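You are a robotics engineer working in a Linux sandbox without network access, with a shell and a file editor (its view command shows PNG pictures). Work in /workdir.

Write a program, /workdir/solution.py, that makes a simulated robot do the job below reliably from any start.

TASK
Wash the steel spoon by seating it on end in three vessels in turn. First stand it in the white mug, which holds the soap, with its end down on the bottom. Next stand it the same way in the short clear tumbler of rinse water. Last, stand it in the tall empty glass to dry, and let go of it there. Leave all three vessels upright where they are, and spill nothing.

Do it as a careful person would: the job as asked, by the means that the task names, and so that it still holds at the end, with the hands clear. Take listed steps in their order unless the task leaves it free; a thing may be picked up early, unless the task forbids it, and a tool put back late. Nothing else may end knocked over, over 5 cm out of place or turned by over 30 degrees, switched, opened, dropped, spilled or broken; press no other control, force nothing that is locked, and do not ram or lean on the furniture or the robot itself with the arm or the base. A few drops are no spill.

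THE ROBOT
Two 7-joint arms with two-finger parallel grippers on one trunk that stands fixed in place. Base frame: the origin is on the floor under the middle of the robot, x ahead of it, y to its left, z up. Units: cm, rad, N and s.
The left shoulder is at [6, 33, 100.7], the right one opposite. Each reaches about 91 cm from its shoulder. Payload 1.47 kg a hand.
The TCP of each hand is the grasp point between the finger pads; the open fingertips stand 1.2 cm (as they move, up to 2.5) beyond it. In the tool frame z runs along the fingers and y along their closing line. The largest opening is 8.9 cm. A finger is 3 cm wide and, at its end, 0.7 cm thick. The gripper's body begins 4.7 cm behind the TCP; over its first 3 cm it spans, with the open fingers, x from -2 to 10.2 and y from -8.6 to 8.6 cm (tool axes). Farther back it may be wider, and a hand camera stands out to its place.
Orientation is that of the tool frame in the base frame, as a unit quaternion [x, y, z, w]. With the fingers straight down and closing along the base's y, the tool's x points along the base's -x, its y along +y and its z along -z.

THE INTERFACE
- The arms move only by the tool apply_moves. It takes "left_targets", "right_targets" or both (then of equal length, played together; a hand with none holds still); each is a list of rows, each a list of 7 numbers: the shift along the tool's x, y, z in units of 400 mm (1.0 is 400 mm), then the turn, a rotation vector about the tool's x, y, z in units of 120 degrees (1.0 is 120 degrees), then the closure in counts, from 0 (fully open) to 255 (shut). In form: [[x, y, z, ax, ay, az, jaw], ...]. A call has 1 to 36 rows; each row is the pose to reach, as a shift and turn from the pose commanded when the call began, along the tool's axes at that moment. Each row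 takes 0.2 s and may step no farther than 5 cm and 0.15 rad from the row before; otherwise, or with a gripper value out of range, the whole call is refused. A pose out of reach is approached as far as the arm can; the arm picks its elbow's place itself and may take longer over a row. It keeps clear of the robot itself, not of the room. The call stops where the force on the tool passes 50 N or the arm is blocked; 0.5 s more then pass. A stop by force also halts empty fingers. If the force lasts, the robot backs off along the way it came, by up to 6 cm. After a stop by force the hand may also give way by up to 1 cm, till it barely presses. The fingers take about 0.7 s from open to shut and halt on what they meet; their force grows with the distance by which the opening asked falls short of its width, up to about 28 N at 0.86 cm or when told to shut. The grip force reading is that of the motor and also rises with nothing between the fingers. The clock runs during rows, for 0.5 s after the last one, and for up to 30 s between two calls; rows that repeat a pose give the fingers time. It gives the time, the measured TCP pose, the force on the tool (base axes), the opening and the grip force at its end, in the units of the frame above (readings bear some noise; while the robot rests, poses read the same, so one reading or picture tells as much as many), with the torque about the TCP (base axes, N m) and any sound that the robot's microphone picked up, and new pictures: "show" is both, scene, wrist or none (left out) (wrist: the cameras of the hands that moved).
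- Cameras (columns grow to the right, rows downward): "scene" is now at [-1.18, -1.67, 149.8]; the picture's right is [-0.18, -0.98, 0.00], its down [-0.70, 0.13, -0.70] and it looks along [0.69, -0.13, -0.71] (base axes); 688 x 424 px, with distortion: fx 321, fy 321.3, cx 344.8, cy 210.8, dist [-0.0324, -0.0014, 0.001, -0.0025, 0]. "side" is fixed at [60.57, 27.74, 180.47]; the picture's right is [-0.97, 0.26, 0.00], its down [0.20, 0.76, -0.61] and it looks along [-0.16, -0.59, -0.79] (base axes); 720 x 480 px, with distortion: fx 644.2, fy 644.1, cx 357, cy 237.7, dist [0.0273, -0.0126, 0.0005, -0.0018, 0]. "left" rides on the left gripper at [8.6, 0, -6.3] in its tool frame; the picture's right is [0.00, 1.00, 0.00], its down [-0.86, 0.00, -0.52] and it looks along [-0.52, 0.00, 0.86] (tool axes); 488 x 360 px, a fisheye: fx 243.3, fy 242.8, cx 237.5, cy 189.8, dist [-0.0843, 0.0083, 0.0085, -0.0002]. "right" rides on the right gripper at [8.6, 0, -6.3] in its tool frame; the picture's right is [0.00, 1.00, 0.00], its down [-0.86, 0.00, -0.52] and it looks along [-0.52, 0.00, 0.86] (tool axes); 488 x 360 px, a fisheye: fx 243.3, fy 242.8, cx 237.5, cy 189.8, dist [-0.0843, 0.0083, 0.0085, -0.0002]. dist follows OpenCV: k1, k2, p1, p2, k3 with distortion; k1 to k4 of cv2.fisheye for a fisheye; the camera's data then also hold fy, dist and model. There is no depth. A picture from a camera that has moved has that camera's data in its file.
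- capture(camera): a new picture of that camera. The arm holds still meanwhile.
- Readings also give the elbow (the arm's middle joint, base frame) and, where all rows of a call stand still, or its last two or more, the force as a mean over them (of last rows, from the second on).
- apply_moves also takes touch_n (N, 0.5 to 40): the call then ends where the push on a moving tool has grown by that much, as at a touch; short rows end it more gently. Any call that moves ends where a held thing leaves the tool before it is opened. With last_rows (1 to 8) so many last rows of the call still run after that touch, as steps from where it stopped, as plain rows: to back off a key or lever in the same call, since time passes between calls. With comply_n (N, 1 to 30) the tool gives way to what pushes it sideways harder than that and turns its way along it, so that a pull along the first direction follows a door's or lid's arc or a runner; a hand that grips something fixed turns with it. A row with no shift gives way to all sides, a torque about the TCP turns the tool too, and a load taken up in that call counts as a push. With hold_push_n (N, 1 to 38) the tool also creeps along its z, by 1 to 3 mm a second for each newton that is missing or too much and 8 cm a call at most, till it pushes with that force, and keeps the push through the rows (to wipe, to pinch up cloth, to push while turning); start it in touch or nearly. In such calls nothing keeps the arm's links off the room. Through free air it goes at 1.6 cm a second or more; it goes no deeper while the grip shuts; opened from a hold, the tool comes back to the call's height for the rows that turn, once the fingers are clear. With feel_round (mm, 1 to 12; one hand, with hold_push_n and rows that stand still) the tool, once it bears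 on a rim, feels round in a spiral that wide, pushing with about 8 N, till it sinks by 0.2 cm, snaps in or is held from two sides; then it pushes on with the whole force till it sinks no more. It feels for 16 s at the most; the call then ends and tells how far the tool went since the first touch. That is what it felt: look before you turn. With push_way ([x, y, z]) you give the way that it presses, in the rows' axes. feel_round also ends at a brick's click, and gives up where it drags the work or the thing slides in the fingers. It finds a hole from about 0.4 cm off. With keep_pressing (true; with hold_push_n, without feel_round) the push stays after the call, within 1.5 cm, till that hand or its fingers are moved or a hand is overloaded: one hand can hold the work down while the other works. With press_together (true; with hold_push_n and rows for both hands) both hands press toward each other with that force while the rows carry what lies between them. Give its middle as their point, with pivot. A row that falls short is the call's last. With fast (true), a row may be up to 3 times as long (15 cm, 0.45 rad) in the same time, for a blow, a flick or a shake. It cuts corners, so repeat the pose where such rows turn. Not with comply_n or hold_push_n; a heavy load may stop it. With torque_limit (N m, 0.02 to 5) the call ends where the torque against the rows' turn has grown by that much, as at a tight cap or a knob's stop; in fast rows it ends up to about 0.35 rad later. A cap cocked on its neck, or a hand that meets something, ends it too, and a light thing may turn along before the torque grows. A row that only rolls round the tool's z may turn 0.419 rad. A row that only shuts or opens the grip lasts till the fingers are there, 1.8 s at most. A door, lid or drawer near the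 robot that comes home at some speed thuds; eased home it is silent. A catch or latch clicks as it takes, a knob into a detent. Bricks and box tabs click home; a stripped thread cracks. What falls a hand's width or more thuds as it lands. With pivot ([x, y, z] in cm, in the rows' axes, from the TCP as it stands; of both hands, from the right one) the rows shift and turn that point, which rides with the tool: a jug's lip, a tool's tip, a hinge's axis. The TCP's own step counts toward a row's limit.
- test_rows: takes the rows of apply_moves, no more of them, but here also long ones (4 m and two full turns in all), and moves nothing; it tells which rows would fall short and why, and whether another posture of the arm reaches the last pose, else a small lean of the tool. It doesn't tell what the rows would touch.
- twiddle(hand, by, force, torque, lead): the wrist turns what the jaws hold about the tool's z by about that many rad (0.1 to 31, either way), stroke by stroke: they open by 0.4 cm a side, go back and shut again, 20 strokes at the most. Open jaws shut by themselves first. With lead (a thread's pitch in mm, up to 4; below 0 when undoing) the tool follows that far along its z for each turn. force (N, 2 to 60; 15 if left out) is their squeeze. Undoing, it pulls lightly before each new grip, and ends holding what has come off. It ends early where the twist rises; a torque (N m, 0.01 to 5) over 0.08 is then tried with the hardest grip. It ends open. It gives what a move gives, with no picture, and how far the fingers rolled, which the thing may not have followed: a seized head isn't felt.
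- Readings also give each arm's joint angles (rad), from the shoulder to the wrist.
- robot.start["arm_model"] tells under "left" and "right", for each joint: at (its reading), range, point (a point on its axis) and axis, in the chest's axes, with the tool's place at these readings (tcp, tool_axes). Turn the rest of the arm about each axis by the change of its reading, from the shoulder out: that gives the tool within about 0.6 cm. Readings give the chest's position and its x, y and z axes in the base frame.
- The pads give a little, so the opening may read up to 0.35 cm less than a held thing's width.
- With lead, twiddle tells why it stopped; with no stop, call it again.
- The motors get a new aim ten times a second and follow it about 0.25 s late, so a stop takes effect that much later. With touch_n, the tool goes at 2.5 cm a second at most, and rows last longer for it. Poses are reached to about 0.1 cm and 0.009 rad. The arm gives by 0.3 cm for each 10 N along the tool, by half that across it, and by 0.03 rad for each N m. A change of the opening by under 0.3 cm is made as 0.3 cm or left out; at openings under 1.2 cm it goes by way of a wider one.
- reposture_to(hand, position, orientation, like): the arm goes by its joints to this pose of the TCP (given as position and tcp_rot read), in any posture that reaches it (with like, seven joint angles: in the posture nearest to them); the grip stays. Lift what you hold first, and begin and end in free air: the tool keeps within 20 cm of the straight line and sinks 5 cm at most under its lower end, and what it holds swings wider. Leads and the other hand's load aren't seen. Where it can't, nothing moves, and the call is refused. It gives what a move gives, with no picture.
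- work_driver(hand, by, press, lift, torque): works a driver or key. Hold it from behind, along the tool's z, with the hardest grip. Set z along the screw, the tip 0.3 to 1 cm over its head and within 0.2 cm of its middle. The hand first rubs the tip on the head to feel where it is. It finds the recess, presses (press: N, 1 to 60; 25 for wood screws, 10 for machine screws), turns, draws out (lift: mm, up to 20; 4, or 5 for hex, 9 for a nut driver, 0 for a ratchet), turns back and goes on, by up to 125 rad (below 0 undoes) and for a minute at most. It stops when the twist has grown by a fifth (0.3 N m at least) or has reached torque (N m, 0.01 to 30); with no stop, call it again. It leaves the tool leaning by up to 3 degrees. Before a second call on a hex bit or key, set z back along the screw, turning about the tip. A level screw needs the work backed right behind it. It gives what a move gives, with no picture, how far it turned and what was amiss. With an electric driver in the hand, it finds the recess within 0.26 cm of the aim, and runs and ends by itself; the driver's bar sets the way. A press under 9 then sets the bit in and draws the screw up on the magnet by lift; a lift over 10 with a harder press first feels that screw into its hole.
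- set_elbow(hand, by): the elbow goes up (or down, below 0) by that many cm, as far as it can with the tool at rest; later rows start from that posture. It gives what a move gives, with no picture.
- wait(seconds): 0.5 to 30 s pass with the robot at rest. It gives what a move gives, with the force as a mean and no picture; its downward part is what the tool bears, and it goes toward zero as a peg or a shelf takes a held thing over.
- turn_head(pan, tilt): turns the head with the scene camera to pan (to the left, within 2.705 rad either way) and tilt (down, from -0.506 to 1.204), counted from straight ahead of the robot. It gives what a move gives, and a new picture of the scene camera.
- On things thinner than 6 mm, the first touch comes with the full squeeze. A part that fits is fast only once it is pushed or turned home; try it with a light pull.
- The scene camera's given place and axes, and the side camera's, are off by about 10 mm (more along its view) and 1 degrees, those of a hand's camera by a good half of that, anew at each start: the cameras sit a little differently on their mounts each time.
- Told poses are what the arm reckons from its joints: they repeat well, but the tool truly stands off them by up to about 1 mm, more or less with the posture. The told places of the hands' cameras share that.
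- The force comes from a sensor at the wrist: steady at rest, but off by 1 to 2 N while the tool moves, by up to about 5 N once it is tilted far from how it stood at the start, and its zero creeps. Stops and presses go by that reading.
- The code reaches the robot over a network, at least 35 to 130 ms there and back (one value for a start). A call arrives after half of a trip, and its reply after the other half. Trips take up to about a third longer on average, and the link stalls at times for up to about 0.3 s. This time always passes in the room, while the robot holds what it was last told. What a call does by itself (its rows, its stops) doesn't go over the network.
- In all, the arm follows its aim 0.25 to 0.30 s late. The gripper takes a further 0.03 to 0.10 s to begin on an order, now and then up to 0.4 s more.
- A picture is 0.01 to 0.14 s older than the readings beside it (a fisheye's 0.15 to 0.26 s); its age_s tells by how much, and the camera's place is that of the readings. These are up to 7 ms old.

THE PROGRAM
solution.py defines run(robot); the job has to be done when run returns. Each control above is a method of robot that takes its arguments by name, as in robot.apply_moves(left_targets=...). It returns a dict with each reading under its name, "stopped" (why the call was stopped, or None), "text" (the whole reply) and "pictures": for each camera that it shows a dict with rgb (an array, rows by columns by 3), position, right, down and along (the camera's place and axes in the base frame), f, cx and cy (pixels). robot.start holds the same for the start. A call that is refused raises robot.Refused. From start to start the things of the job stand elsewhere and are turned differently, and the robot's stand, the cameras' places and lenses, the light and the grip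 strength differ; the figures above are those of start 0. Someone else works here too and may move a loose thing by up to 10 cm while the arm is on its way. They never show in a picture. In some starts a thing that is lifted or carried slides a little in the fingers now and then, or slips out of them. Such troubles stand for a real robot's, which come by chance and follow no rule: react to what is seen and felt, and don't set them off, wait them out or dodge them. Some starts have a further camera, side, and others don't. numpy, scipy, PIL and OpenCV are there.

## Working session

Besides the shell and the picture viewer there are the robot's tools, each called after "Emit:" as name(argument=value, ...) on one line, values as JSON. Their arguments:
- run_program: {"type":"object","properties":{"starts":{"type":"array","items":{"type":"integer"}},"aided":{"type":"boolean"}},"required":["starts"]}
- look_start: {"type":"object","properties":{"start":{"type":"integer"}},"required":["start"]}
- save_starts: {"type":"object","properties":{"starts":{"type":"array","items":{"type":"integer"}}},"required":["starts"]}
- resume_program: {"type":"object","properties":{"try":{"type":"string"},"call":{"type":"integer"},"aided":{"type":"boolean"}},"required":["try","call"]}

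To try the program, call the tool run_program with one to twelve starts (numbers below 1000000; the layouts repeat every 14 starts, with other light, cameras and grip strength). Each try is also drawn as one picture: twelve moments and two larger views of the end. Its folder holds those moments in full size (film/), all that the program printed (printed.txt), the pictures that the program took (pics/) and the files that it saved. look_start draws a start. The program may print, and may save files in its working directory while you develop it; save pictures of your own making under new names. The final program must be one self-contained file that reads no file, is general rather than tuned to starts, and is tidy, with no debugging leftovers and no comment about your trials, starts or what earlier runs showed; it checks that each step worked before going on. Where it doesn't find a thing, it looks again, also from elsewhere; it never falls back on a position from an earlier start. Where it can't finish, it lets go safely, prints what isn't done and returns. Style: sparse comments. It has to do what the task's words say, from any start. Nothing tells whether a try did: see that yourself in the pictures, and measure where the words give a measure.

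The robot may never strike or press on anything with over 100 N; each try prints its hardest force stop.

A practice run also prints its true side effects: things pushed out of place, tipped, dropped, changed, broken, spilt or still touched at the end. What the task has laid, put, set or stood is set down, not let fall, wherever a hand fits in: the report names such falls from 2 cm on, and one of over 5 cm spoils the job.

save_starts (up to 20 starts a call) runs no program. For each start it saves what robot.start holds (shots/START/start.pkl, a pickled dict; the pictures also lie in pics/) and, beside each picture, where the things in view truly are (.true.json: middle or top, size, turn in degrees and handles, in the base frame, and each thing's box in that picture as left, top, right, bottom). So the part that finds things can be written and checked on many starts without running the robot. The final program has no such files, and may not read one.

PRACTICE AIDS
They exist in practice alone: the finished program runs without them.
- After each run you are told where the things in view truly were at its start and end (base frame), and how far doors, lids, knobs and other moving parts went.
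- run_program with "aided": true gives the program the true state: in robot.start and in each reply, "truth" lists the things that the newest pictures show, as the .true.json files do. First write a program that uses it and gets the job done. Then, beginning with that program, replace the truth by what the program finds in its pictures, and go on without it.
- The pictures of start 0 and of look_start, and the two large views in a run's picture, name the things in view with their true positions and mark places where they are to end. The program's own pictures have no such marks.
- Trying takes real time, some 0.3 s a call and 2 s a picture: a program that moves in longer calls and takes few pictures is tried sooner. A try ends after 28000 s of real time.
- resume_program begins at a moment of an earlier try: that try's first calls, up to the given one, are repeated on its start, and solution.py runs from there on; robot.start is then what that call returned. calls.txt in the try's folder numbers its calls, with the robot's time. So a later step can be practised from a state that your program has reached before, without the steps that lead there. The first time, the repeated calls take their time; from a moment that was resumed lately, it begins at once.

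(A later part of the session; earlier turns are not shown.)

```bash
cd /workdir; cat dev/build.sh; cat dev/ed.py; wc -l src/*; cat src/0_head.py src/1_arm.py
```

```text
cd /workdir/dev; cat ../src/[0-9]_*.py rec.py > ../solution.py; python3 -m pyflakes ../solution.py 2>/dev/null | head
def sub(f,a,b):
    f='/workdir/'+f; s=open(f).read(); assert s.count(a)==1,(f,a[:40],s.count(a)); open(f,'w').write(s.replace(a,b))
def between(f,a,b,new):
    f='/workdir/'+f; s=open(f).read(); i=s.index(a); j=s.index(b,i) if b else len(s); open(f,'w').write(s[:i]+new+s[j:])
  140 src/0_head.py
  367 src/1_arm.py
  172 src/2_cam.py
  262 src/3_see.py
  156 src/4_job.py
  472 src/5_wash.py
 1569 total
"""Stand a spoon, bowl down, in the mug, the tumbler and the tall glass, and leave it in the last.

One hand picks the spoon up near its middle and passes it to the other, which holds the
handle's end by its flat faces. Lengths are in cm, and poses are 4 x 4 matrices.
"""
from collections import namedtuple
from contextlib import suppress
from itertools import combinations, product

import cv2
import numpy as np
from scipy.optimize import least_squares
from scipy.spatial.transform import Rotation

X, Y, Z = np.eye(3)
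COUNTER = 91.5
OPEN = 8.9
FINGERTIP = 2.5
PICKING_GAP = 2.8
PASSING_GAP = 3.4
RELEASE_GAP = 4.0
STANDOFF = 8.0
CAMERAS = ("scene", "left", "right")

Vessel = namedtuple("Vessel", "rim height floor radius")
VESSELS = {
    "mug": Vessel(3.8, 9.6, 0.6, 4.0),
    "tumbler": Vessel(3.9, 9.1, 1.1, 4.0),
    "tall glass": Vessel(3.75, 15.0, 1.1, 4.6),
}
LAST = "tall glass"

# Other things, as upright cylinders: radius, foot and top.
MUG_HANDLE = (7.7, 1.5, 8.5)
STANDING_SPOON = (9, 0, 20)
BOTTLE = (3.6, 0, 22)

# A pan has two loop handles. Their arms run from the root to the knee; three cylinders cover each.
Pan = namedtuple("Pan", "body root knee thickness cover")
PANS = [Pan((12.4, 0, 10.8), (12.0, 4.6, 8.7), (14.9, 3.7, 8.7), 1.3, (2.8, 7.8, 9.6)),
        Pan((12.0, 0, 11.0), (9.3, 6.9, 9.8), (12.7, 4.9, 12.2), 0.8, (2.8, 9.0, 14.2))]

# The spoon as it lies, from the handle's end to the bowl's tip: half width, edge and keel height.
SPOON_LENGTH = 18.9
SPOON_PROFILE = np.array([
    (0.0, 0.35, 0.34, 0.18), (0.6, 0.6, 0.25, 0.09), (1.2, 0.62, 0.19, 0.03), (2.0, 0.6, 0.18, 0.02),
    (3.0, 0.58, 0.24, 0.08), (4.0, 0.55, 0.35, 0.19), (5.5, 0.49, 0.58, 0.42), (9.0, 0.37, 1.28, 1.12),
    (11.0, 0.28, 1.6, 1.44), (12.0, 0.28, 1.69, 1.53), (12.7, 0.36, 1.58, 1.38), (13.2, 0.9, 1.45, 0.75),
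    (14.1, 1.58, 1.3, 0.3), (15.6, 1.95, 1.3, 0.1), (17.2, 1.63, 1.3, 0.22), (18.3, 1.1, 1.32, 0.55),
    (18.9, 0.35, 1.3, 1.0)])

# The fitted kitchen as boxes, from the front right corner of the counter's top.
BACK_ROW = 44
FURNITURE = np.array([
    [(-1, 0, -92), (65, 200, 0)],
    [(-11.5, -80, -92), (70, -2, 90)],
    [(-19.5, -10, -20), (-11, -5.5, 70)],
    [(33, -2, 43.5), (70, 70, 130)],
    [(30, 25, 47.5), (34, 40, 53)],
    [(BACK_ROW, -2, 0), (70, 70, 28)]])
UNSURVEYED = np.array([[(0, 0, 0), (45, 75, 16)], [(30, 0, 0), (45, 25, 22)]])


class Trouble(Exception):
    """A step did not work out."""


class Moved(Trouble):
    """A thing is not where it was taken to be."""


class NoWay(Trouble):
    """An arm cannot get to where it is wanted."""


def unit(v):
    return v / np.linalg.norm(v, axis=-1, keepdims=True)


def turn(axis, angle):
    """Rotations about a coordinate axis, for any array of angles."""
    i, j = (axis + 1) % 3, (axis + 2) % 3
    rot = np.zeros(np.shape(angle) + (3, 3))
    rot[..., axis, axis] = 1
    rot[..., i, i] = rot[..., j, j] = np.cos(angle)
    rot[..., j, i] = np.sin(angle)
    rot[..., i, j] = -rot[..., j, i]
    return rot


def axes(z, x):
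    z = unit(z)
    x = unit(x - z * np.sum(x * z, -1, keepdims=True))
    return np.stack(np.broadcast_arrays(x, np.cross(z, x), z), -1)


def pose(rot=np.eye(3), at=(0, 0, 0)):
    out = np.zeros(np.broadcast_shapes(np.shape(rot)[:-2], np.shape(at)[:-1]) + (4, 4))
    out[..., :3, :3], out[..., :3, 3], out[..., 3, 3] = rot, at, 1
    return out


def nudge(six):
    return pose(Rotation.from_rotvec(six[..., 3:]).as_matrix(), six[..., :3])


def place(frame, points):
    return points @ np.swapaxes(frame[..., :3, :3], -1, -2) + frame[..., None, :3, 3]


inv = np.linalg.inv
norm = np.linalg.norm


def spoon_shape(s):
    return [np.interp(s, SPOON_PROFILE[:, 0], column) for column in SPOON_PROFILE.T[1:]]


def spoon_point(s):
    _, edge, keel = spoon_shape(s)
    return np.stack([s, np.zeros_like(s), (edge + keel) / 2], -1)


def spoon_section(s):
    """The frame at a place along the spoon, with x along it and z out of its face."""
    return pose(turn(1, np.arctan2(spoon_shape(s - 2.2)[1] - spoon_shape(s + 2.2)[1], 4.4)), spoon_point(s))


SPOON_AXIS = pose(turn(1, -0.04), spoon_point(16.5))


def along_spoon(spoon, s):
    return place(spoon, spoon_point(np.array([s])))[..., 0, :]


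def apart(first, second):
    """The greater distance between like ends of two spoon poses."""
    return max(norm(along_spoon(first, s) - along_spoon(second, s)) for s in (0.0, SPOON_LENGTH))


# ---------------------------------------------------------------- arms and room

def chain(start, end, radius, count):
    return [(*point, radius) for point in np.linspace(start, end, count)]


# Spheres round the links of the right arm. The left arm is its mirror image.
LINK_BALLS = {link: np.array(balls) for link, balls in {
    0: chain((0, 0, -20), (0, 0, 0), 7.0, 3),
    1: chain((0, 7, 0), (0, 7, 11), 5.5, 3) + chain((0, 0, 12), (0, 0, 18), 4.8, 2),
    2: [(1, 0, -6, 4.8)] + chain((4, 1.5, 0), (5.2, -6.5, 0), 5.2, 2),
    3: chain((-3.5, -6.5, 3), (-7.5, -6.5, 7), 4.8, 2) + chain((-7.7, 0, 7), (-7.7, 0, 21), 4.5, 4),
    4: chain((0, -3, -9), (0, -5, -4), 4.2, 2) + [(0, -5, 0, 4.5)],
    5: chain((0, 1, 0), (-7.6, 0, -0.5), 4.7, 3) + chain((-7.6, 0, 4), (-7.6, 0, 8), 4.3, 2),
}.items()}
LINK_COUNT = sum(map(len, LINK_BALLS.values()))
FINGER_COUNT = 24
HEAD_BALLS = np.array(chain((-8, 0, 80), (-8, 0, 140), 6, 7) + [(-5, 0, 151, 11)])
HAND_CAMERA = pose(axes(np.array([-0.52, 0, 0.86]), Y), (8.6, 0, -6.3))
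SIGHT = HAND_CAMERA @ pose(turn(0, 0.3))


def hand_balls(gap):
    """Spheres round the gripper in its tool frame, the fingers first."""
    fingers, body = [], []
    for side in (-1, 1):
        for x in (-0.8, 0.8):
            fingers += chain((x, side * (gap / 2 + 0.3), 1.8), (x, side * (gap / 2 + 0.4), -0.4), 0.8, 3)
            fingers += chain((x / 2, side * (gap / 2 + 1.0), -1.6), (x / 2, side * 2.0, -4.5), 1.3, 3)
        body += chain((0, side * (gap / 2 + 2.2), -2.5), (0, side * (gap * 0.4 + 4.0), -4.2), 1.2, 2)
        body += [(0, side * (gap * 0.2 + 4.2), -6.0, 1.2)]
        body += [(0, side * 3.0, -6.5, 2.6), (0, side * 2.5, -9.5, 3.2), (0, side * 1.7, -13, 3.8)]
    body += [(0, 0, -6.8, 2.7), (0, 4.5, -16, 1.4), (8.6, 0, -7.6, 2.4)]
    body += chain((4.2, 0, -11.8), (6.5, 0, -10), 1.2, 2) + chain((-4.6, 0, -9.3), (-4.6, 0, -11.8), 2.3, 2)
    return np.array(fingers + body)


def spoon_balls():
    s = np.linspace(0.5, SPOON_LENGTH - 1, 10)
    return np.column_stack([spoon_point(s), spoon_shape(s)[0] + 0.6])


class Arm:
    """Kinematics, shape and latest readings of one arm."""

    def __init__(self, name, start):
        model = start["arm_model"][name]
        points = np.array(model["point"] + [model["tcp"]])
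        self.name = name
        self.mirror = (1, -1 if name == "left" else 1, 1, 1)
        self.shoulder = points[0] + start["chest position"]
        self.offsets, self.signs = np.zeros((7, 3)), np.zeros(7)
        rot = np.eye(3)
        for i, axis in enumerate(unit(np.array(model["axis"]))):
            rot = rot @ Rotation.from_rotvec(-axis * model["at"][i]).as_matrix()
            self.offsets[i] = rot @ (points[i + 1] - points[i])
            self.signs[i] = np.sign((rot @ axis).sum())
        self.low, self.high = (np.array(model["range"]) + (0.15, -0.15)).T
        self.low[[3, 5]], self.high[[3, 5]] = (0.68, -1.1), (2.65, 2.4)
        self.spoon = None
        self.jaw = round(255 * (1 - start[name + "_finger_gap"] / OPEN))
        self.read(start)
        self.aim = self.tool

    def read(self, reply):
        self.q = np.array(reply[self.name + "_joint angles"])
        self.gap = reply[self.name + "_finger_gap"]
        self.force = np.array(reply[self.name + "_wrist_force"])
        self.tool = pose(Rotation.from_quat(reply[self.name + "_tcp_rot"]).as_matrix(),
                         reply[self.name + "_position"])

    def frames(self, q):
        """The poses of the seven links and of the tool."""
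        rot, at, out = np.eye(3), self.shoulder, []
        for i in range(7):
            rot = rot @ turn(2 - i % 2, self.signs[i] * q[..., i])
            out.append(pose(rot, at))
            at = at + rot @ self.offsets[i]
        return out + [pose(rot @ turn(2, np.pi), at)]

    def balls(self, q, gap, spoon=None):
        frames = self.frames(q)
        parts = [(frames[link], balls * self.mirror) for link, balls in LINK_BALLS.items()]
        parts.append((frames[7], hand_balls(gap)))
        if spoon is not None:
            parts.append((frames[7] @ spoon, spoon_balls()))
        centres = np.concatenate([place(frame, balls[:, :3]) for frame, balls in parts], -2)
        return centres.astype(np.float32), np.concatenate([balls[:, 3] for _, balls in parts]).astype(np.float32)

    def padded(self, q):
        """The balls that the other arm is to keep out of."""
        centres, radii = self.balls(q, self.gap)
        radii[:LINK_COUNT] += 2
        return centres, radii

    def swivel(self, q):
        """How far the elbow is swung aside from straight above the line to the wrist."""
        frames = self.frames(q)
        elbow, wrist = (frames[i][..., :3, 3] - self.shoulder for i in (3, 5))
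        up, aside, _ = np.einsum("...ji,...j->i...", axes(wrist, Z), elbow)
        return np.abs(np.arctan2(aside, up))

    def strides(self, way):
        """A way in steps so short that the arm keeps to the postures, shortest with the elbow aside."""
        steps = []
        for start, end in zip([self.q] + way, way):
            q = np.linspace(start, end, 41)
            effort = np.cumsum(np.append(0, norm(end - start) / 40 / np.where(self.swivel(q[1:]) > 0.45, 0.4, 0.8)))
            shares = np.interp(np.linspace(0, effort[-1], int(effort[-1]) + 2)[1:], effort, np.linspace(0, 1, 41))
            steps += list(start + np.outer(shares, end - start))
        return steps

    def within_limits(self, q):
        return np.all((q > self.low) & (q < self.high), -1)

    def postures(self, tools, swivels=20):
        """Joint angles that reach the tool poses, and the index of the pose for each."""
        upper, fore = self.offsets[:3].sum(0), self.offsets[3:5].sum(0)
        crank = -self.offsets[5, 0]
        rot7 = tools[:, None, :3, :3] @ turn(2, np.pi)
        hub = tools[:, None, :3, 3] - rot7[..., 2] * self.offsets[5:, 2].sum() - self.shoulder
        hub = np.einsum("...ji,...j->...i", rot7, hub)
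        radial, axial = np.hypot(hub[..., 0], hub[..., 1]), hub[..., 2]

        def elbow(span2):
            bend = np.arccos(np.clip((span2 - upper @ upper - fore @ fore) / (2 * norm(upper) * norm(fore)), -1, 1))
            q4 = bend + np.arctan2(upper[0], upper[2]) - np.arctan2(fore[0], fore[2])
            return q4, turn(1, -q4) @ upper + fore

        swivel = np.tile(np.linspace(-np.pi, np.pi, swivels, endpoint=False) + 0.01, 2)
        flip = np.repeat([-1, 1], swivels)
        _, wrist = elbow((flip * radial + crank) ** 2 + axial ** 2)
        wy = np.minimum(0.98 * np.abs(wrist[..., 0]), radial) * np.sin(swivel)
        hx = flip * np.sqrt(np.maximum(radial ** 2 - wy ** 2, 0))
        q7 = np.arctan2(wy, hx) - np.arctan2(hub[..., 1], hub[..., 0])
        q4, wrist = elbow((hx + crank) ** 2 + wy ** 2 + axial ** 2)
        sine = -wy / (wrist[..., 0] - 1e-9)
        q5 = np.arctan2(sine, np.sign(np.cos(swivel)) * np.sqrt(np.maximum(1 - sine ** 2, 0)))
        q6 = np.arctan2(wrist[..., 0] * np.cos(q5), wrist[..., 2]) - np.arctan2(hx + crank, axial)
        good = (np.abs(sine) <= 1) & (q4 > self.low[3]) & (q4 < self.high[3])
        index = np.nonzero(good)[0]
        q4, q5, q6, q7 = q4[good], q5[good], q6[good], q7[good]
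        rot3 = rot7[index, 0] @ turn(2, -q7) @ turn(1, -q6) @ turn(2, -q5) @ turn(1, -q4)
        q1, q3 = np.arctan2(rot3[:, 1, 2], rot3[:, 0, 2]), np.arctan2(rot3[:, 2, 1], -rot3[:, 2, 0])
        q2 = np.arccos(np.clip(rot3[:, 2, 2], -1, 1))
        q = np.vstack([np.column_stack([q1, q2, q3, q4, q5, q6, q7]),
                       np.column_stack([q1 + np.pi, -q2, q3 + np.pi, q4, q5, q6, q7])])
        q = (q * self.signs + np.pi) % (2 * np.pi) - np.pi
        good = self.within_limits(q)
        return q[good], np.tile(index, 2)[good]

    def shifted(self, q, shift, steps=4):
        """The postures after a straight move of the tool, and whether the arm gets there."""
        goal = self.frames(q)[7]
        goal[:, :3, 3] += shift
        for left in [*range(steps, 0, -1), 1, 1]:
            frames = self.frames(q)
            spin = np.stack([frames[i][:, :3, 2 - i % 2] * self.signs[i] for i in range(7)], 1)
            lever = np.stack([frames[7][:, :3, 3] - frames[i][:, :3, 3] for i in range(7)], 1)
            jac = np.concatenate([np.cross(spin, lever), 30 * spin], 2)
            twist = np.cross(frames[7][:, :3, :3], goal[:, :3, :3], axis=1).sum(2) / 2
            error = np.concatenate([goal[:, :3, 3] - frames[7][:, :3, 3], 30 * twist], 1)
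            gram = np.swapaxes(jac, 1, 2) @ jac + 0.1 * np.eye(6)
            q = q + np.clip(jac @ np.linalg.solve(gram, error[..., None] / left), -0.25, 0.25)[..., 0]
        return q, (norm(error, axis=1) < 0.15) & self.within_limits(q)


def box_distance(excess):
    return np.sqrt(sum(np.maximum(e, 0) ** 2 for e in excess)) + np.minimum(np.maximum.reduce(excess), 0)


def ball_distance(centres, others, radii):
    others = others.astype(np.float32)
    squared = (centres ** 2).sum(-1)[..., None] + (others ** 2).sum(-1)[..., None, :]
    squared -= 2 * centres @ np.swapaxes(others, -1, -2)
    return (np.sqrt(np.maximum(squared, 0)) - radii.astype(np.float32)).min(-1)


def arm_room(first, second):
    """The room between the balls of two arms, beyond a wide margin round their links."""
    (a, a_radii), (b, b_radii), n = first, second, LINK_COUNT
    return np.minimum((ball_distance(a[..., :n, :], b, b_radii) - a_radii[:n]).min(-1),
                      (ball_distance(a[..., n:, :], b[..., :n, :], b_radii[:n]) - a_radii[n:]).min(-1)) - 5


def crowding(room):
    """The cost of having only so much room to spare."""
    return 3 * np.exp(-np.maximum(room, 0) / 1.2) + np.where(room < 0, 100 - 20 * room, 0)


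def elbow_cost(q):
    """The cost of a sharply bent or nearly straight arm."""
    return 5 * np.maximum(q[..., 3] - 1.95, 0) + 4 * np.maximum(0.95 - q[..., 3], 0)


class Room:
    """The furniture, and the things on the counter as upright cylinders (x, y, radius, foot, top)."""

    def __init__(self, corner):
        self.corner = corner
        self.vessels = {}
        self.clutter = []
        self.surveyed = False

    def point(self, *at):
        return place(self.corner, np.array([at], float))[0]

    def cylinders(self, bare):
        found = list(self.clutter)
        for name, at in self.vessels.items():
            parts = [(VESSELS[name].radius, 0, VESSELS[name].height)] + [MUG_HANDLE] * (name == "mug")
            found += [(*at, *part) for part in (parts if bare else [STANDING_SPOON])]
        return found

    def clearance(self, arm, q, gap, spoon=None, other=None):
        """The room that each posture leaves, beyond a margin that is wider for the links."""
        if len(q) > 1500:
            return np.concatenate([self.clearance(arm, part, gap, spoon, other)
                                   for part in np.array_split(q, len(q) // 750)])
        centres, radii = arm.balls(q, gap, spoon)
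        room = 12 * (1.13 - arm.swivel(q))
        if other is not None:
            others, sizes = other.balls(other.q, other.gap, other.spoon)
            room = np.minimum(room, arm_room((centres, radii), (others, sizes)))
        radii[:LINK_COUNT] += 1.5
        local = np.moveaxis(place(inv(self.corner), centres), -1, 0).astype(np.float32)
        boxes = FURNITURE if self.surveyed else np.concatenate([FURNITURE, UNSURVEYED])
        gaps = [box_distance([np.maximum(a - v, v - b) for v, a, b in zip(local, *box)]) - 0.5
                for box in boxes.tolist()]
        gaps[0][:, LINK_COUNT:LINK_COUNT + FINGER_COUNT] += 4
        x, y, z = np.moveaxis(centres, -1, 0)
        for cx, cy, radius, foot, top in np.array(self.cylinders(self.surveyed)).tolist():
            gaps.append(box_distance([np.hypot(x - cx, y - cy) - radius,
                                      np.maximum(z - COUNTER - top, COUNTER + foot - z)]))
        gaps.append(ball_distance(centres, HEAD_BALLS[:, :3], HEAD_BALLS[:, 3]))
        if other is not None:
            gaps.append(ball_distance(centres, others[LINK_COUNT:], sizes[LINK_COUNT:]) - 1)
        return np.minimum((np.minimum.reduce(gaps) - radii).min(-1), room)

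    def options(self, arm, tools, gap, back=None, spoon=None, other=None):
        """Postures for the tool poses, after backing off by `back`: angles, pose index and cost."""
        q, index = arm.postures(tools)
        room = self.clearance(arm, q, gap, spoon if back is None else None, other)
        strain = np.exp((arm.low - q) / 0.12).sum(1) + np.exp((q - arm.high) / 0.12).sum(1)
        good = room > 0
        for _ in range(0 if back is None else 2):
            q, index, room, strain = q[good], index[good], room[good], strain[good]
            q, good = arm.shifted(q, np.broadcast_to(back, (len(tools), 3))[index] / 2)
            room = np.minimum(room, self.clearance(arm, q, gap, None, other))
            good &= room > 0
        strain += np.exp((arm.low - q) / 0.12).sum(1) + np.exp((q - arm.high) / 0.12).sum(1)
        cost = crowding(room) + elbow_cost(q) + 0.4 * strain + 0.15 * norm(q - arm.q, axis=1)
        return q[good], index[good], cost[good]

    def free(self, points):
        """The distance from points on the counter to its edges and to what stands on it."""
        things = np.array([cylinder for cylinder in self.cylinders(True) if cylinder[3] == 0])
        x, y, _ = np.moveaxis(place(inv(self.corner), points), -1, 0)
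        return np.minimum.reduce([x, y, BACK_ROW - x, ball_distance(points[..., :2], things[:, :2], things[:, 2])])

    def leeway(self, lying):
        balls = spoon_balls()
        return self.free(place(lying, balls[:, :3])) - balls[:, 3]

    def exposure(self, points):
        """How far points lie outside the part of the counter where a spoon is carried."""
        local = place(inv(self.corner), points)
        return np.maximum(7 - local[..., 0], 0) + np.maximum(local[..., 1] - 38, 0)

    def route(self, arm, goal, other, rng):
        """Postures on a clear way to the goal, straight in the joints between them."""
        ends = np.array([arm.q, goal])
        end_room = np.minimum(self.clearance(arm, ends, arm.gap, arm.spoon, other), 1.5) - 0.3
        if end_room[1] < -1.3:
            raise NoWay(f"no room for the {arm.name} arm where it is to go")
        count = int(np.clip(np.abs(goal - arm.q).max() / 0.25, 4, 10))

        def judge(paths, count):
            mix = np.linspace(0, 1, count, endpoint=False)[:, None]
            q = (paths[:, :-1, None] * (1 - mix) + paths[:, 1:, None] * mix).reshape(-1, 7)
            room = self.clearance(arm, q, arm.gap, arm.spoon, other)
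            need = np.minimum((end_room + 2 * norm(q[:, None] - ends, axis=2)).min(1), 1.2)
            cost = 0.3 * np.maximum(4 - room, 0) ** 2 + elbow_cost(q)
            if arm.spoon is not None:
                middle = place(arm.frames(q)[7] @ arm.spoon, spoon_point(np.array([11.0])))[:, 0]
                cost += 0.5 * self.exposure(middle) + 0.2 * np.maximum(middle[:, 2] - COUNTER - 28, 0)
            lack = np.maximum(need - room, 0).reshape(len(paths), -1).max(1)
            length = np.sqrt(3 * (np.diff(paths, axis=1) ** 2).sum((1, 2)))
            return length + cost.reshape(len(paths), -1).mean(1) + 5 * lack + 3 * (lack > 0), lack

        best = np.linspace(arm.q, goal, 4)
        cost, lack = judge(best[None], 30)
        if lack[0] == 0 and cost[0] < norm(goal - arm.q) + 1:
            return [goal]
        for attempt in range(5):
            best = np.linspace(arm.q, goal, 4)
            for spread in np.geomspace(0.5 + 0.2 * attempt, 0.06, 10 + 3 * attempt):
                paths = np.repeat(best[None], 50, 0)
                noise = rng.normal(size=(49, 1, 7)) + 0.7 * rng.normal(size=(49, 2, 7))
                noise *= spread * rng.uniform(0.2, 1, (49, 1, 1))
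                paths[1:, 1:3] = np.clip(paths[1:, 1:3] + noise, arm.low, arm.high)
                best = paths[np.argmin(judge(paths, count + 3 * attempt)[0])]
            if judge(best[None], 40)[1][0] < 0.3:
                return list(best[1:])
        raise NoWay(f"no clear way for the {arm.name} arm")


def cheapest(index, cost, count):
    """For each of `count` poses its least cost, and the option that has it."""
    least, which = np.full(count, np.inf), np.zeros(count, int)
    order = np.argsort(-cost)
    least[index[order]], which[index[order]] = cost[order], order
    return least, which


# ---------------------------------------------------------------- grips, as tool poses in the spoon's frame

def edge_grip(s, lean, side):
    """From above across the handle, with the lowest edge of the fingers on the counter."""
    rot = axes(np.array([np.sin(lean), 0, -np.cos(lean)]), side * X)
    shift = 1.5 * np.cos(lean) * np.clip(lean / 0.35, -1, 1)
    return pose(rot, np.array([s + shift, 0, 1.5 * abs(np.sin(lean))]) - FINGERTIP * rot[:, 2])


def flat_grip(s, slant, side, camera):
    """On the spoon's faces, the fingers slanted from square to it toward the bowl."""
    along = spoon_section(s)[:3, 0]
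    z = along * np.sin(slant) + side * Y * np.cos(slant)
    return pose(axes(z, camera * along), spoon_point(s) - 0.8 * z)


def grip_room(held, grip):
    """The room between the hand that holds the spoon and one that comes to take it."""
    holder, taker = hand_balls(PASSING_GAP - 0.8), hand_balls(PASSING_GAP)
    coming = place(grip @ pose(at=np.outer([0, -2, -4, -7], Z)), taker[:, :3])
    leaving = place(held @ pose(at=np.outer([0, -3, -6], Z)), holder[:, :3])
    return min((ball_distance(coming, leaving[0], holder[:, 3]) - taker[:, 3]).min(),
               (ball_distance(leaving, coming[0], taker[:, 3]) - holder[:, 3]).min())


def stood(at, vessel):
    """Poses of the spoon on its tip in a vessel, and a cost for each by its lean."""
    tip = spoon_point(SPOON_LENGTH)
    upright = axes(spoon_point(1.5) - spoon_point(16.5), Y).T
    leans = [np.zeros(3)] + [0.14 * turn(2, a) @ X for a in np.arange(4) * np.pi / 2]
    rots = np.array([Rotation.from_rotvec(lean).as_matrix() @ turn(2, yaw) @ upright
                     for lean in leans for yaw in np.arange(24) * np.pi / 12])
    tilt = np.repeat(np.cross(leans, Z), 24, 0)
    origin = np.array([*at, 0]) - rots @ spoon_point(16.5)
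    origin[:, 2] = COUNTER + vessel.floor - (rots @ tip)[:, 2]
    return pose(rots, origin), 6 * norm(tilt, axis=1)


def hover(vessel):
    return vessel.height - vessel.floor + 2.5


def level(spoon):
    """The frame on the counter under a lying spoon."""
    return pose(axes(Z, spoon[:3, 0]), (*place(spoon, spoon_point(np.array([8.0])))[0, :2], COUNTER)) @ pose(at=-8 * X)


END_GRIPS = [(flat_grip(2.2, *shape), 6.0) for shape in product((-0.2, 0.3, 0.8, 1.3), (-1, 1), (-1, 1))]
BETWEEN_GRIPS = [(flat_grip(s, slant, side, camera), 0.5 * (s > 13))
                 for s, slant, side, camera in product((6.5, 8.0, 10.0, 16.0), (0, -0.6), (-1, 1), (-1, 1))]
```

```bash
cd /workdir; cat src/2_cam.py src/3_see.py
```

```text
# ---------------------------------------------------------------- pictures

def blur(image, sigma):
    return cv2.GaussianBlur(np.asarray(image, np.float32), (0, 0), sigma)


class View:
    """A picture with its camera model, and a mask of what the robot itself does not hide."""

    def __init__(self, name, picture, arms, errors):
        self.name, self.lens, self.errors = name, picture, errors
        rot = Rotation.from_matrix(np.column_stack([picture[k] for k in ("right", "down", "along")]))
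        self.told = pose(rot.as_matrix(), picture["position"])
        self.body = [np.concatenate(part) for part in zip(*(arm.balls(arm.q, arm.gap) for arm in arms.values()))]
        # How a likely error of the mount (six columns) or of a joint (seven) moves the camera.
        self.play = np.eye(6, 13) * np.repeat((1.5, 0.02) if name == "scene" else (0.6, 0.012), 3)[:, None]
        for i, link in enumerate(arms[name].frames(arms[name].q)[:7] if name in arms else ()):
            axis, at = (inv(self.told) @ link)[:3, [2 - i % 2, 3]].T
            self.play[:, 6 + i] = 0.002 * np.concatenate([np.cross(at, axis), axis])
        self.rgb = np.asarray(picture["rgb"], np.float32)
        self.gray = self.rgb.mean(2)
        self.clear = self.unhidden()
        self.edges = edge_field(np.log(self.rgb + 25), 0.025)

    @property
    def frame(self):
        return self.told @ nudge(self.play @ self.errors[CAMERAS.index(self.name)])

    def pixels(self, points):
        x, y, z = np.moveaxis(place(inv(self.frame), points), -1, 0)
        k = list(self.lens.get("dist", ())) + [0] * 5
        radial = np.hypot(x, y) + 1e-9
        angle = np.arctan2(radial, z)
        if self.lens.get("model") == "fisheye":
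            bent = np.minimum(angle, 1.5)
            scale = angle * np.polyval([k[3], k[2], k[1], k[0], 1], bent ** 2) / radial
            u, v = x * scale, y * scale
        else:
            r = np.tan(np.minimum(angle, 1.1))
            a, b = x * r / radial, y * r / radial
            scale = np.polyval([k[4], k[1], k[0], 1], r * r)
            u = a * scale + 2 * k[2] * a * b + k[3] * (r * r + 2 * a * a)
            v = b * scale + 2 * k[3] * a * b + k[2] * (r * r + 2 * b * b)
        return np.stack([u * self.lens["f"] + self.lens["cx"],
                         v * self.lens.get("fy", self.lens["f"]) + self.lens["cy"]], -1).astype(np.float32)

    def outline(self, centre, radius):
        ray = centre - self.frame[:3, 3]
        ring = turn(2, np.arange(24) * np.pi / 12) @ X
        grown = radius / np.sqrt(max(1 - (radius / norm(ray)) ** 2, 0.05))
        return self.pixels(place(pose(axes(ray, X + 0.31 * Y), centre), grown * ring)).round().astype(np.int32)

    def unhidden(self):
        eye, along = self.frame[:3, 3], self.frame[:3, 2]
        mask = np.zeros(self.gray.shape, np.float32)
        cv2.fillPoly(mask, [self.outline(eye + along, np.sin(1.06))], 1)
        for centre, radius in zip(*self.body):
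            if radius + 1.5 < norm(centre - eye) < 4 * (centre - eye) @ along:
                cv2.fillPoly(mask, [self.outline(centre, radius)], 0)
        mask[:3] = mask[-3:] = mask[:, :3] = mask[:, -3:] = 0
        return mask

    def sample(self, image, points):
        """The image's values at an array of points, and whether each is in sight."""
        uv = self.pixels(points)
        seen = cv2.remap(self.clear, uv, None, cv2.INTER_NEAREST)
        return cv2.remap(image, uv, None, cv2.INTER_LINEAR, borderMode=cv2.BORDER_REPLICATE), seen

    def grain(self, points):
        """The size of a pixel at the points."""
        return norm(points - self.frame[:3, 3], axis=-1) / self.lens["f"]


def sheet(frame, low, high, step, height=0.0):
    """A level grid of points."""
    x, y = np.meshgrid(np.arange(low[0], high[0], step), np.arange(low[1], high[1], step), indexing="ij")
    return place(frame, np.stack([x, y, np.full_like(x, height)], -1))


def summit(score):
    return np.unravel_index(np.argmax(score), score.shape)


def find_corner(views, guess, span, yaws, step):
    """The corner where the light stone ends, ahead and to the right, and how plain it is."""
    edge, band, reach = int(36 / step), int(3 / step), span + 3
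    best = (-np.inf, guess)
    for yaw in yaws:
        frame = guess @ pose(turn(2, yaw))
        grid = sheet(frame, (-reach, -reach), (reach + 36, reach + 36), step)
        stone, weight = 0, 0
        for view in views:
            light, seen = view.sample(view.rgb.min(2), grid)
            if seen.mean() > 0.05:
                stone = stone + seen * np.clip(2.5 * light / np.percentile(light[seen > 0], 90) - 0.7, 0, 1)
                weight = weight + seen
        if np.ndim(weight) == 0:
            continue
        sums = [cv2.integral(np.float64(a)) for a in (stone, weight)]
        i, j = np.mgrid[band:band + int(2 * span / step), band:band + int(2 * span / step)]

        def mean(a, b, c, d):
            total, count = (s[i + b, j + d] - s[i + a, j + d] - s[i + b, j + c] + s[i + a, j + c] for s in sums)
            return (total + 10) / (count + 20)

        front = mean(0, band, 0, edge) - mean(-band, 0, 0, edge)
        right = mean(0, edge, 0, band) - mean(0, edge, -band, 0)
        score = (front + right + np.minimum(front, right)) / 3 * mean(0, edge, 0, edge) ** (span > 10) * (1 - yaw ** 2)
        at = summit(score)
        if score[at] > best[0]:
            best = (score[at], pose(frame[:3, :3], grid[i[at], j[at]] - frame[:3, :2].sum(1) * step / 2))
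    return best[1], best[0]


def speckle(view, grid, step):
    """The stone's pattern as the view shows it on a grid."""
    gray, seen = view.sample(view.gray, grid)
    ray = grid - view.frame[:3, 3]
    seen *= view.grain(grid) * norm(ray, axis=-1) / np.abs(ray[..., 2]) < 0.55
    return (blur(gray, 0.2 / step) + 5) / (blur(gray, 0.7 / step) + 5) - 1, seen


def pattern_matches(views, corner, slack):
    """Pairs of places on the counter where two views show the same bit of its pattern."""
    step, half = 0.2, 16
    wide = half + int(slack / step)
    grid = sheet(corner, (-slack, -slack), (46 + slack, 46 + slack), step)
    maps = [speckle(view, grid, step) for view in views]
    for a, b in combinations(range(len(views)), 2):
        (first, seen_first), (second, seen_second) = maps[a], maps[b]
        for i, j in product(range(wide, len(grid) - wide, 28), repeat=2):
            patch = np.s_[i - half:i + half, j - half:j + half]
            if min(seen_first[patch].mean(), seen_second[patch].mean()) < 0.95:
                continue
            around = second[i - wide:i + wide, j - wide:j + wide]
            fit = cv2.matchTemplate(np.tanh(8 * around), np.tanh(8 * first[patch]), cv2.TM_CCOEFF_NORMED)
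            u, v = np.add(summit(fit[1:-1, 1:-1]), 1)
            lines = fit[u - 1:u + 2, v].copy(), fit[u, v - 1:v + 2].copy()
            fit[max(u - 4, 0):u + 5, max(v - 4, 0):v + 5] = 0
            if lines[0][1] > max(0.5, fit.max() + 0.15):
                fine = [(p - r) / (2 * (p + r - 2 * q) - 1e-9) for p, q, r in lines]
                shift = (np.array([u, v]) + fine - (wide - half)) * step
                yield a, b, grid[i, j], grid[i, j] + corner[:3, :2] @ shift


def calibrate(views, errors, corner):
    """Fit the errors of the cameras' mounts and arms, so that all views of the counter agree."""
    camera = [CAMERAS.index(view.name) for view in views]
    told, play = np.array([view.told for view in views]), np.array([view.play for view in views])
    for slack in (6, 2):
        matches = list(pattern_matches(views, corner, slack))
        if len(matches) < 30:
            raise Trouble("the pictures of the counter do not match")
        which = np.array([m[:2] for m in matches])
        undo = inv(np.array([view.frame for view in views]))[which]
        rays = place(undo, np.array([m[2:] for m in matches])[..., None, :])

        def misfit(trial):
            frames = (told @ nudge(np.einsum("nij,nj->ni", play, trial.reshape(errors.shape)[camera])))[which]
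            eye = frames[..., :3, 3]
            ray = place(frames, rays)[..., 0, :] - eye
            hit = eye[..., :2] + ray[..., :2] * (COUNTER - eye[..., 2:]) / ray[..., 2:]
            return np.concatenate([(hit[:, 0] - hit[:, 1]).ravel() / 0.12, 0.5 * trial])

        for loss in ("soft_l1", "cauchy"):
            result = least_squares(misfit, errors.flatten(), loss=loss)
            errors.flat = result.x
    dbg("calibration", len(matches), 0.12 * np.median(np.abs(result.fun)), np.abs(errors).max(1))
    for view in views:
        view.clear = view.unhidden()


# ---------------------------------------------------------------- outlines

def edge_field(image, floor):
    """Each pixel's edge as a vector at twice the gradient's angle, near 1 long on a clean edge."""
    image = blur(image, 0.6)
    gx, gy = (cv2.Scharr(image, cv2.CV_32F, *order) / 32 for order in ((1, 0), (0, 1)))
    power = blur((gx * gx + gy * gy).mean(2), 0.9)
    field = blur(np.stack([(gx * gx - gy * gy).mean(2), (2 * gx * gy).mean(2)], -1), 0.9)
    return field / (0.75 * power + 0.5 * blur(power, 2.5) + floor ** 2)[..., None]


def changes(first, second):
    """The edges of what has moved between two views from one place."""
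    lit = (np.minimum(first.gray, second.gray) > 25) & (np.maximum(first.gray, second.gray) < 235)
    gain = np.median(second.gray[lit] / first.gray[lit]) if lit.any() else 1.0
    return edge_field(second.rgb - np.minimum(gain * first.rgb, 255), 3.0)


def likeness(first, second, centre, radius):
    """How alike two views from one place are round a point: 1 if they agree or the robot hides it."""
    uv, size = tuple(second.pixels(centre[None])[0].tolist()), int(2 * radius / second.grain(centre))
    if min(cv2.getRectSubPix(view.clear, (size, size), uv).mean() for view in (first, second)) < 0.95:
        return 1.0
    patch = cv2.getRectSubPix(blur(first.gray, 0.7), (size, size), uv)
    around = cv2.getRectSubPix(blur(second.gray, 0.7), (size + 4, size + 4), uv)
    return cv2.matchTemplate(around, patch, cv2.TM_CCOEFF_NORMED).max()


def support(view, edges, lines):
    """How well each piece of some polylines lies on an edge, and how much of it is in sight."""
    uv = view.pixels(lines)
    middle, (du, dv) = (uv[:, 1:] + uv[:, :-1]) / 2, np.moveaxis(np.diff(uv, axis=1), -1, 0)
    field = cv2.remap(edges, middle, None, cv2.INTER_LINEAR)
    square = du * du + dv * dv + 1e-9
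    along = ((dv * dv - du * du) * field[..., 0] - 2 * du * dv * field[..., 1]) / square
    return along, cv2.remap(view.clear, middle, None, cv2.INTER_NEAREST) * np.minimum(np.sqrt(square) / 3, 1)


def edge_sheet(views, grid, step):
    """The edges that the views agree on in a level plane."""
    total, weight = 0, 1.5
    for view in views:
        field, seen = view.sample(view.edges, grid)
        root = np.sqrt(field[..., 0] + 1j * field[..., 1])
        along_x, along_y = np.gradient(view.pixels(grid) @ [1, -1j])
        normal = (root * along_x).real + 1j * (root * along_y).real
        flat = seen * np.abs(root) ** 2 * np.exp(2j * np.angle(normal))
        flat = np.stack([flat.real, flat.imag], -1)
        total, weight = total + flat - seen[..., None] * blur(flat, 2.5 / step), weight + seen
    return np.float32(np.moveaxis(total, -1, 0) / weight)


def votes(sheets, line, step):
    """The support for a polyline at every place, from the sheet given for each of its pieces."""
    middle, (dx, dy) = (line[1:] + line[:-1])[:, :2] / 2, unit(np.diff(line[:, :2], axis=0)).T
    total = np.zeros(sheets[0].shape[1:], np.float32)
    rows, columns = total.shape
    for edges, (i, j), a, b in zip(sheets, np.round(middle / step).astype(int), dy * dy - dx * dx, -2 * dx * dy):
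        part = edges[:, max(i, 0):rows + min(i, 0), max(j, 0):columns + min(j, 0)]
        total[max(-i, 0):rows + min(-i, 0), max(-j, 0):columns + min(-j, 0)] += float(a) * part[0] + float(b) * part[1]
    return total / len(middle)


def summits(score, count, spacing):
    score = score.copy()
    for _ in range(count):
        at = summit(score)
        yield score[at], at
        cv2.circle(score, (int(at[1]), int(at[0])), int(spacing), -1, -1)


def ring(at, radius, height, count=40):
    at = np.asarray(at, float)
    centre = np.concatenate([at, np.full_like(at[..., :1], COUNTER + height)], -1)
    return centre[..., None, :] + radius * turn(2, np.linspace(0, 2 * np.pi, count + 1)) @ X


def fit_ring(views, at, radius, height, reach=0.5):
    """The best place for a rim near a guess, and its mean support."""
    for step, span in ((0.15, reach), (0.05, 0.15)):
        places = sheet(pose(at=(*at, 0)), (-span, -span), (span + 0.01, span + 0.01), step).reshape(-1, 3)[:, :2]
        rings = ring(places, radius, height)
        along, seen = np.concatenate([support(view, view.edges, rings) for view in views], -1)
        score = (along * seen).sum(1) / (seen.sum(1) + 6)
        at = places[np.argmax(score)]
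    return at, score.max()


def find_rings(views, corner, radius, height, far=(46, 52), step=0.15):
    """Level rims of one size with their support, the plainest first."""
    grid = sheet(corner, (-5, -5), far, step, height)
    line = ring((0, 0), radius, 0)
    score = votes([edge_sheet(views, grid, step)] * len(line), line, step)
    fits = [fit_ring(views, grid[at][:2], radius, height) for _, at in summits(score, 4, 1.5 * radius / step)]
    dbg("rings", height, np.array([f[1] for f in fits]))
    return sorted(fits, key=lambda fit: -fit[1])


def balanced(view, corner):
    """The picture in units of the stone's own colour."""
    colours, seen = view.sample(view.rgb, sheet(corner, (0, 0), (42, 42), 0.5))
    return (view.rgb + 1) / (np.median(colours[seen >= seen.max()], 0) + 1)


def mean_seen(views, images, points):
    """The mean of the images at the points over the views that see them, drawn to 0 where few do."""
    values, seen = np.stack([view.sample(np.float32(image), points) for view, image in zip(views, images)], 1)
    return (values * seen).sum(0) / (seen.sum(0) + 0.5)


def find_vessels(views, corner):
    """Where the vessels stand. Of the two low rims the mug's is the lighter."""
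    mug, tumbler, glass = VESSELS.values()
    rim, height = (mug.rim + tumbler.rim) / 2, (mug.height + tumbler.height) / 2
    low = find_rings(views, corner, rim, height)[:2]
    tall = find_rings(views, corner, glass.rim, glass.height)[:1]
    light = [balanced(view, corner).mean(2) for view in views]
    low.sort(key=lambda fit: -mean_seen(views, light, ring([fit[0]], rim, height)).mean())
    dbg("light", np.array([mean_seen(views, light, ring([fit[0]], rim, height)).mean() for fit in low]))
    places, scores = zip(*low, *tall)
    if min(scores) < 0.3 or min(norm(a - b) for a, b in combinations(places, 2)) < 7:
        raise Trouble("not all three vessels were found")
    return {name: fit_ring(views, at, vessel.rim, vessel.height)[0]
            for (name, vessel), at in zip(VESSELS.items(), places)}


def fit_pan(views, at, pan):
    """The support for a pan's handles at their best bearing, and the cylinders round it."""
    frames = pose(turn(2, np.arange(180) * np.pi / 90), (*at, COUNTER))
    loop = np.array([pan.root, pan.knee, pan.knee, pan.root])
    loop[2:, 1] *= -1
    lines = [np.linspace(a, b, 7)[1:-1] + side * pan.thickness * unit(np.cross(b - a, Z))
             for a, b in zip(loop, loop[1:]) for side in (-0.5, 0.5)]
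    along, seen = np.concatenate([support(view, view.edges, place(frames, line))
                                  for view, line in product(views, lines)], -1)
    score = ((along * seen).sum(1) / (seen.sum(1) + 20)).reshape(2, 90).mean(0)
    middles = np.linspace(loop[1] - (1.2, 1, 0), loop[2] - (1.2, -1, 0), 3)
    handles = place(frames[score.argmax()::90], middles).reshape(-1, 3)
    dbg("pan", pan is PANS[0], at, (2 * int(score.argmax()), round(float(score.max()), 2)))
    return score.max(), [(*at, *pan.body)] + [(x, y, *pan.cover) for x, y, _ in handles]


def find_clutter(views, corner):
    """Cylinders round the pot, the colander and the purple-capped bottle."""
    found, purple = [], []
    for at, score in find_rings(views, corner, 11.8, 10.6, (60, 80), 0.25)[:2]:
        if score > 0.3:
            found += max(fit_pan(views, at, pan) for pan in PANS)[1]
    for view in views:
        red, green, blue = np.moveaxis(blur(balanced(view, corner), 1), -1, 0)
        purple.append(np.minimum(red, blue) > 1.25 * green + 0.04)
    grid = sheet(corner, (0, 0), (50, 60), 0.4, BOTTLE[2] - 2)
    cap = blur(mean_seen(views, purple, grid), 2)
    dbg("cap", cap.max())
    return found + [(*grid[summit(cap)][:2], *BOTTLE)] * bool(cap.max() > 0.3)


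SECTIONS = np.concatenate([[0, 0.25], np.linspace(0.6, 12.2, 19), np.linspace(12.7, 18.3, 12), [18.65, 18.9]])


def spoon_outline(spoons, eye):
    """The closed outline of each spoon pose as seen from a place."""
    width, edge, keel = spoon_shape(SECTIONS)
    eye = np.einsum("nji,nj->ni", spoons[:, :3, :3], eye - spoons[:, :3, 3])
    sides = []
    for side in (-1, 1):
        across, down = side * (eye[:, 2:] - edge) * width, np.maximum(side * eye[:, 1:2], 0) * (edge - keel)
        size = np.hypot(across, down) + 1e-9
        sides.append(np.stack(np.broadcast_arrays(SECTIONS, width * across / size,
                                                  edge - (edge - keel) * down / size), -1)[:, ::side])
    return place(spoons, np.concatenate(sides + [sides[0][:, :1]], 1))


def spoon_support(shots, spoons):
    """The summed support for spoon poses, and the amount of outline in sight."""
    total, amount = 0, 0
    for view, edges, frame in shots:
        along, seen = support(view, edges, spoon_outline(frame @ spoons, view.frame[:3, 3]))
        total, amount = total + (along * seen).sum(1), amount + seen.sum(1)
    return total, amount


def still(views):
    """A shot is a view, its edges and the frame that carries the spoon. These are of a spoon at rest."""
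    return [(view, view.edges, np.eye(4)) for view in views]


def fit_spoon(shots, poses_of, spread, rng, count=6000):
    """Search the six numbers that `poses_of` turns into spoon poses. Gives the pose and its mean support."""
    spread, middle = np.asarray(spread, float), place(poses_of(np.zeros((1, 6))), spoon_point(np.array([10.0])))[0]
    trials = np.clip(rng.normal(size=(count, 6)) * np.linspace(0, 1.6, count)[:, None], -3, 3) * spread
    for size, keep, children in ((0.4, 60, 30), (0.25, 40, 30), (0.15, 25, 40), (0.1, 12, 60), (0.06, 8, 60),
                                 (0.04, 6, 60), (0.03, 4, 60), (0.02, 1, 1)):
        blurred = []
        for view, edges, frame in shots:
            sigma = size / view.grain(place(frame, middle))[0]
            blurred.append((view, blur(edges, sigma) * np.float32(np.hypot(1, sigma / 2.5)), frame))
        total, amount = np.hstack([spoon_support(blurred, poses_of(part))
                                   for part in np.array_split(trials, len(trials) // 1000 + 1)])
        doubt = np.log1p((trials / (spread + 1e-9)) ** 2).sum(1)
        best = np.argsort(0.15 * amount + doubt - total)[:keep]
        steps = np.minimum(spread, size * np.array([1.5, 1, 1, 0.6, 0.12, 0.12]))
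        noise = rng.normal(size=(keep, children, 6)) * steps * np.linspace(0, 1.3, children)[:, None]
        trials = np.clip((trials[best, None] + noise).reshape(-1, 6), -3 * spread, 3 * spread)
    return poses_of(trials)[0], total[best[0]] / (amount[best[0]] + 15)


FACE_DOWN = pose(at=12 * X) @ pose(turn(1, -0.03) @ turn(0, np.pi)) @ pose(at=(-12, 0, -1.7))


def fit_lying(views, guess, rng, lengthwise=0.7):
    pivot = pose(at=spoon_point(11.5))
    rocking = 0.01 if guess[2, 2] > 0 else 0.07
    return fit_spoon(still(views), lambda six: guess @ pivot @ nudge(six) @ inv(pivot),
                     (lengthwise, 0.4, 0.05, 0.12, rocking, 0.04), rng, int(2000 * lengthwise))


def find_lying(views, room, rng, step=0.2):
    """The spoon on the counter, either face up, and its mean support. Only the free counter counts."""
    heights = np.array([0.3, 0.85, 1.4])
    grid = sheet(room.corner, (-4, -2), (BACK_ROW + 2, 62), step)
    free = np.float32(np.clip(room.free(grid) - 0.5, 0, 1))
    sheets = [free * edge_sheet(views, grid + height * Z, step) for height in heights]
    guesses = []
    for face, yaw in product((np.eye(4), FACE_DOWN), np.arange(144) * np.pi / 72):
        spoon = pose(turn(2, yaw)) @ pose(at=-10 * X) @ face
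        line = spoon_outline(spoon[None], 100 * Z)[0]
        score = votes([sheets[i] for i in np.abs(line[:, 2:] - heights).argmin(1)], line, step)
        guesses += [(value, pose(room.corner[:3, :3], grid[at]) @ spoon) for value, at in summits(score, 2, 4 / step)]
    kept = []
    for _, guess in sorted(guesses, key=lambda guess: -guess[0]):
        if len(kept) < 4 and all(apart(guess, other) > 2 for other in kept):
            kept.append(guess)
    fits = [fit_lying(views, level(guess) @ face, rng) for guess in kept for face in (np.eye(4), FACE_DOWN)]
    fits = [(spoon, plain * np.clip(room.leeway(spoon) / 2 + 0.5, 0.4, 1).mean()) for spoon, plain in fits]
    dbg("lying", np.array([f[1] for f in fits]), np.array(sorted(g[0] for g in guesses))[[-1, -10, -30]])
    return max(fits, key=lambda fit: fit[1])


def find_standing(views, at, vessel, rng):
    """The spoon in a vessel, leaning on the rim, and its mean support."""

    def leaning(six):
        back, aside, rise, inset, roll, bearing = six.T
        bowl = np.column_stack([-1.0 - back, aside, vessel.floor + 2.2 + rise])
        rest = np.outer(vessel.rim - 0.6 - inset, X) + vessel.height * Z
        rot = axes(bowl - rest, -Z) @ turn(2, roll) @ turn(1, -np.pi / 2)
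        return pose(turn(2, bearing), (*at, COUNTER)) @ pose(rot, bowl) @ inv(SPOON_AXIS)

    return fit_spoon(still(views), leaning, (0.8, 0.25, 0.15, 0.35, 0.5, 3), rng, 20000)


def fit_held(shots, held, rng, width, roll):
    """The spoon's pose in the tool frame. It may have slid, rolled, and turned about the closing line."""
    section = spoon_section(np.clip(place(inv(held), Z[None])[0, 0], 1, SPOON_LENGTH - 1))
    pivot = held @ section @ pose(turn(0, roll))
    closing = np.abs(pivot[1, :3])
    spread = width * np.concatenate([(1.2, 0.6, 0.6) - 0.45 * closing, (0.12, 0.05, 0.05) + 0.15 * closing])
    held, plain = fit_spoon(shots, lambda six: pivot @ nudge(six) @ inv(section), spread, rng, int(6000 * width ** 2))
    return held, plain * (0.9 if roll else 1)
```

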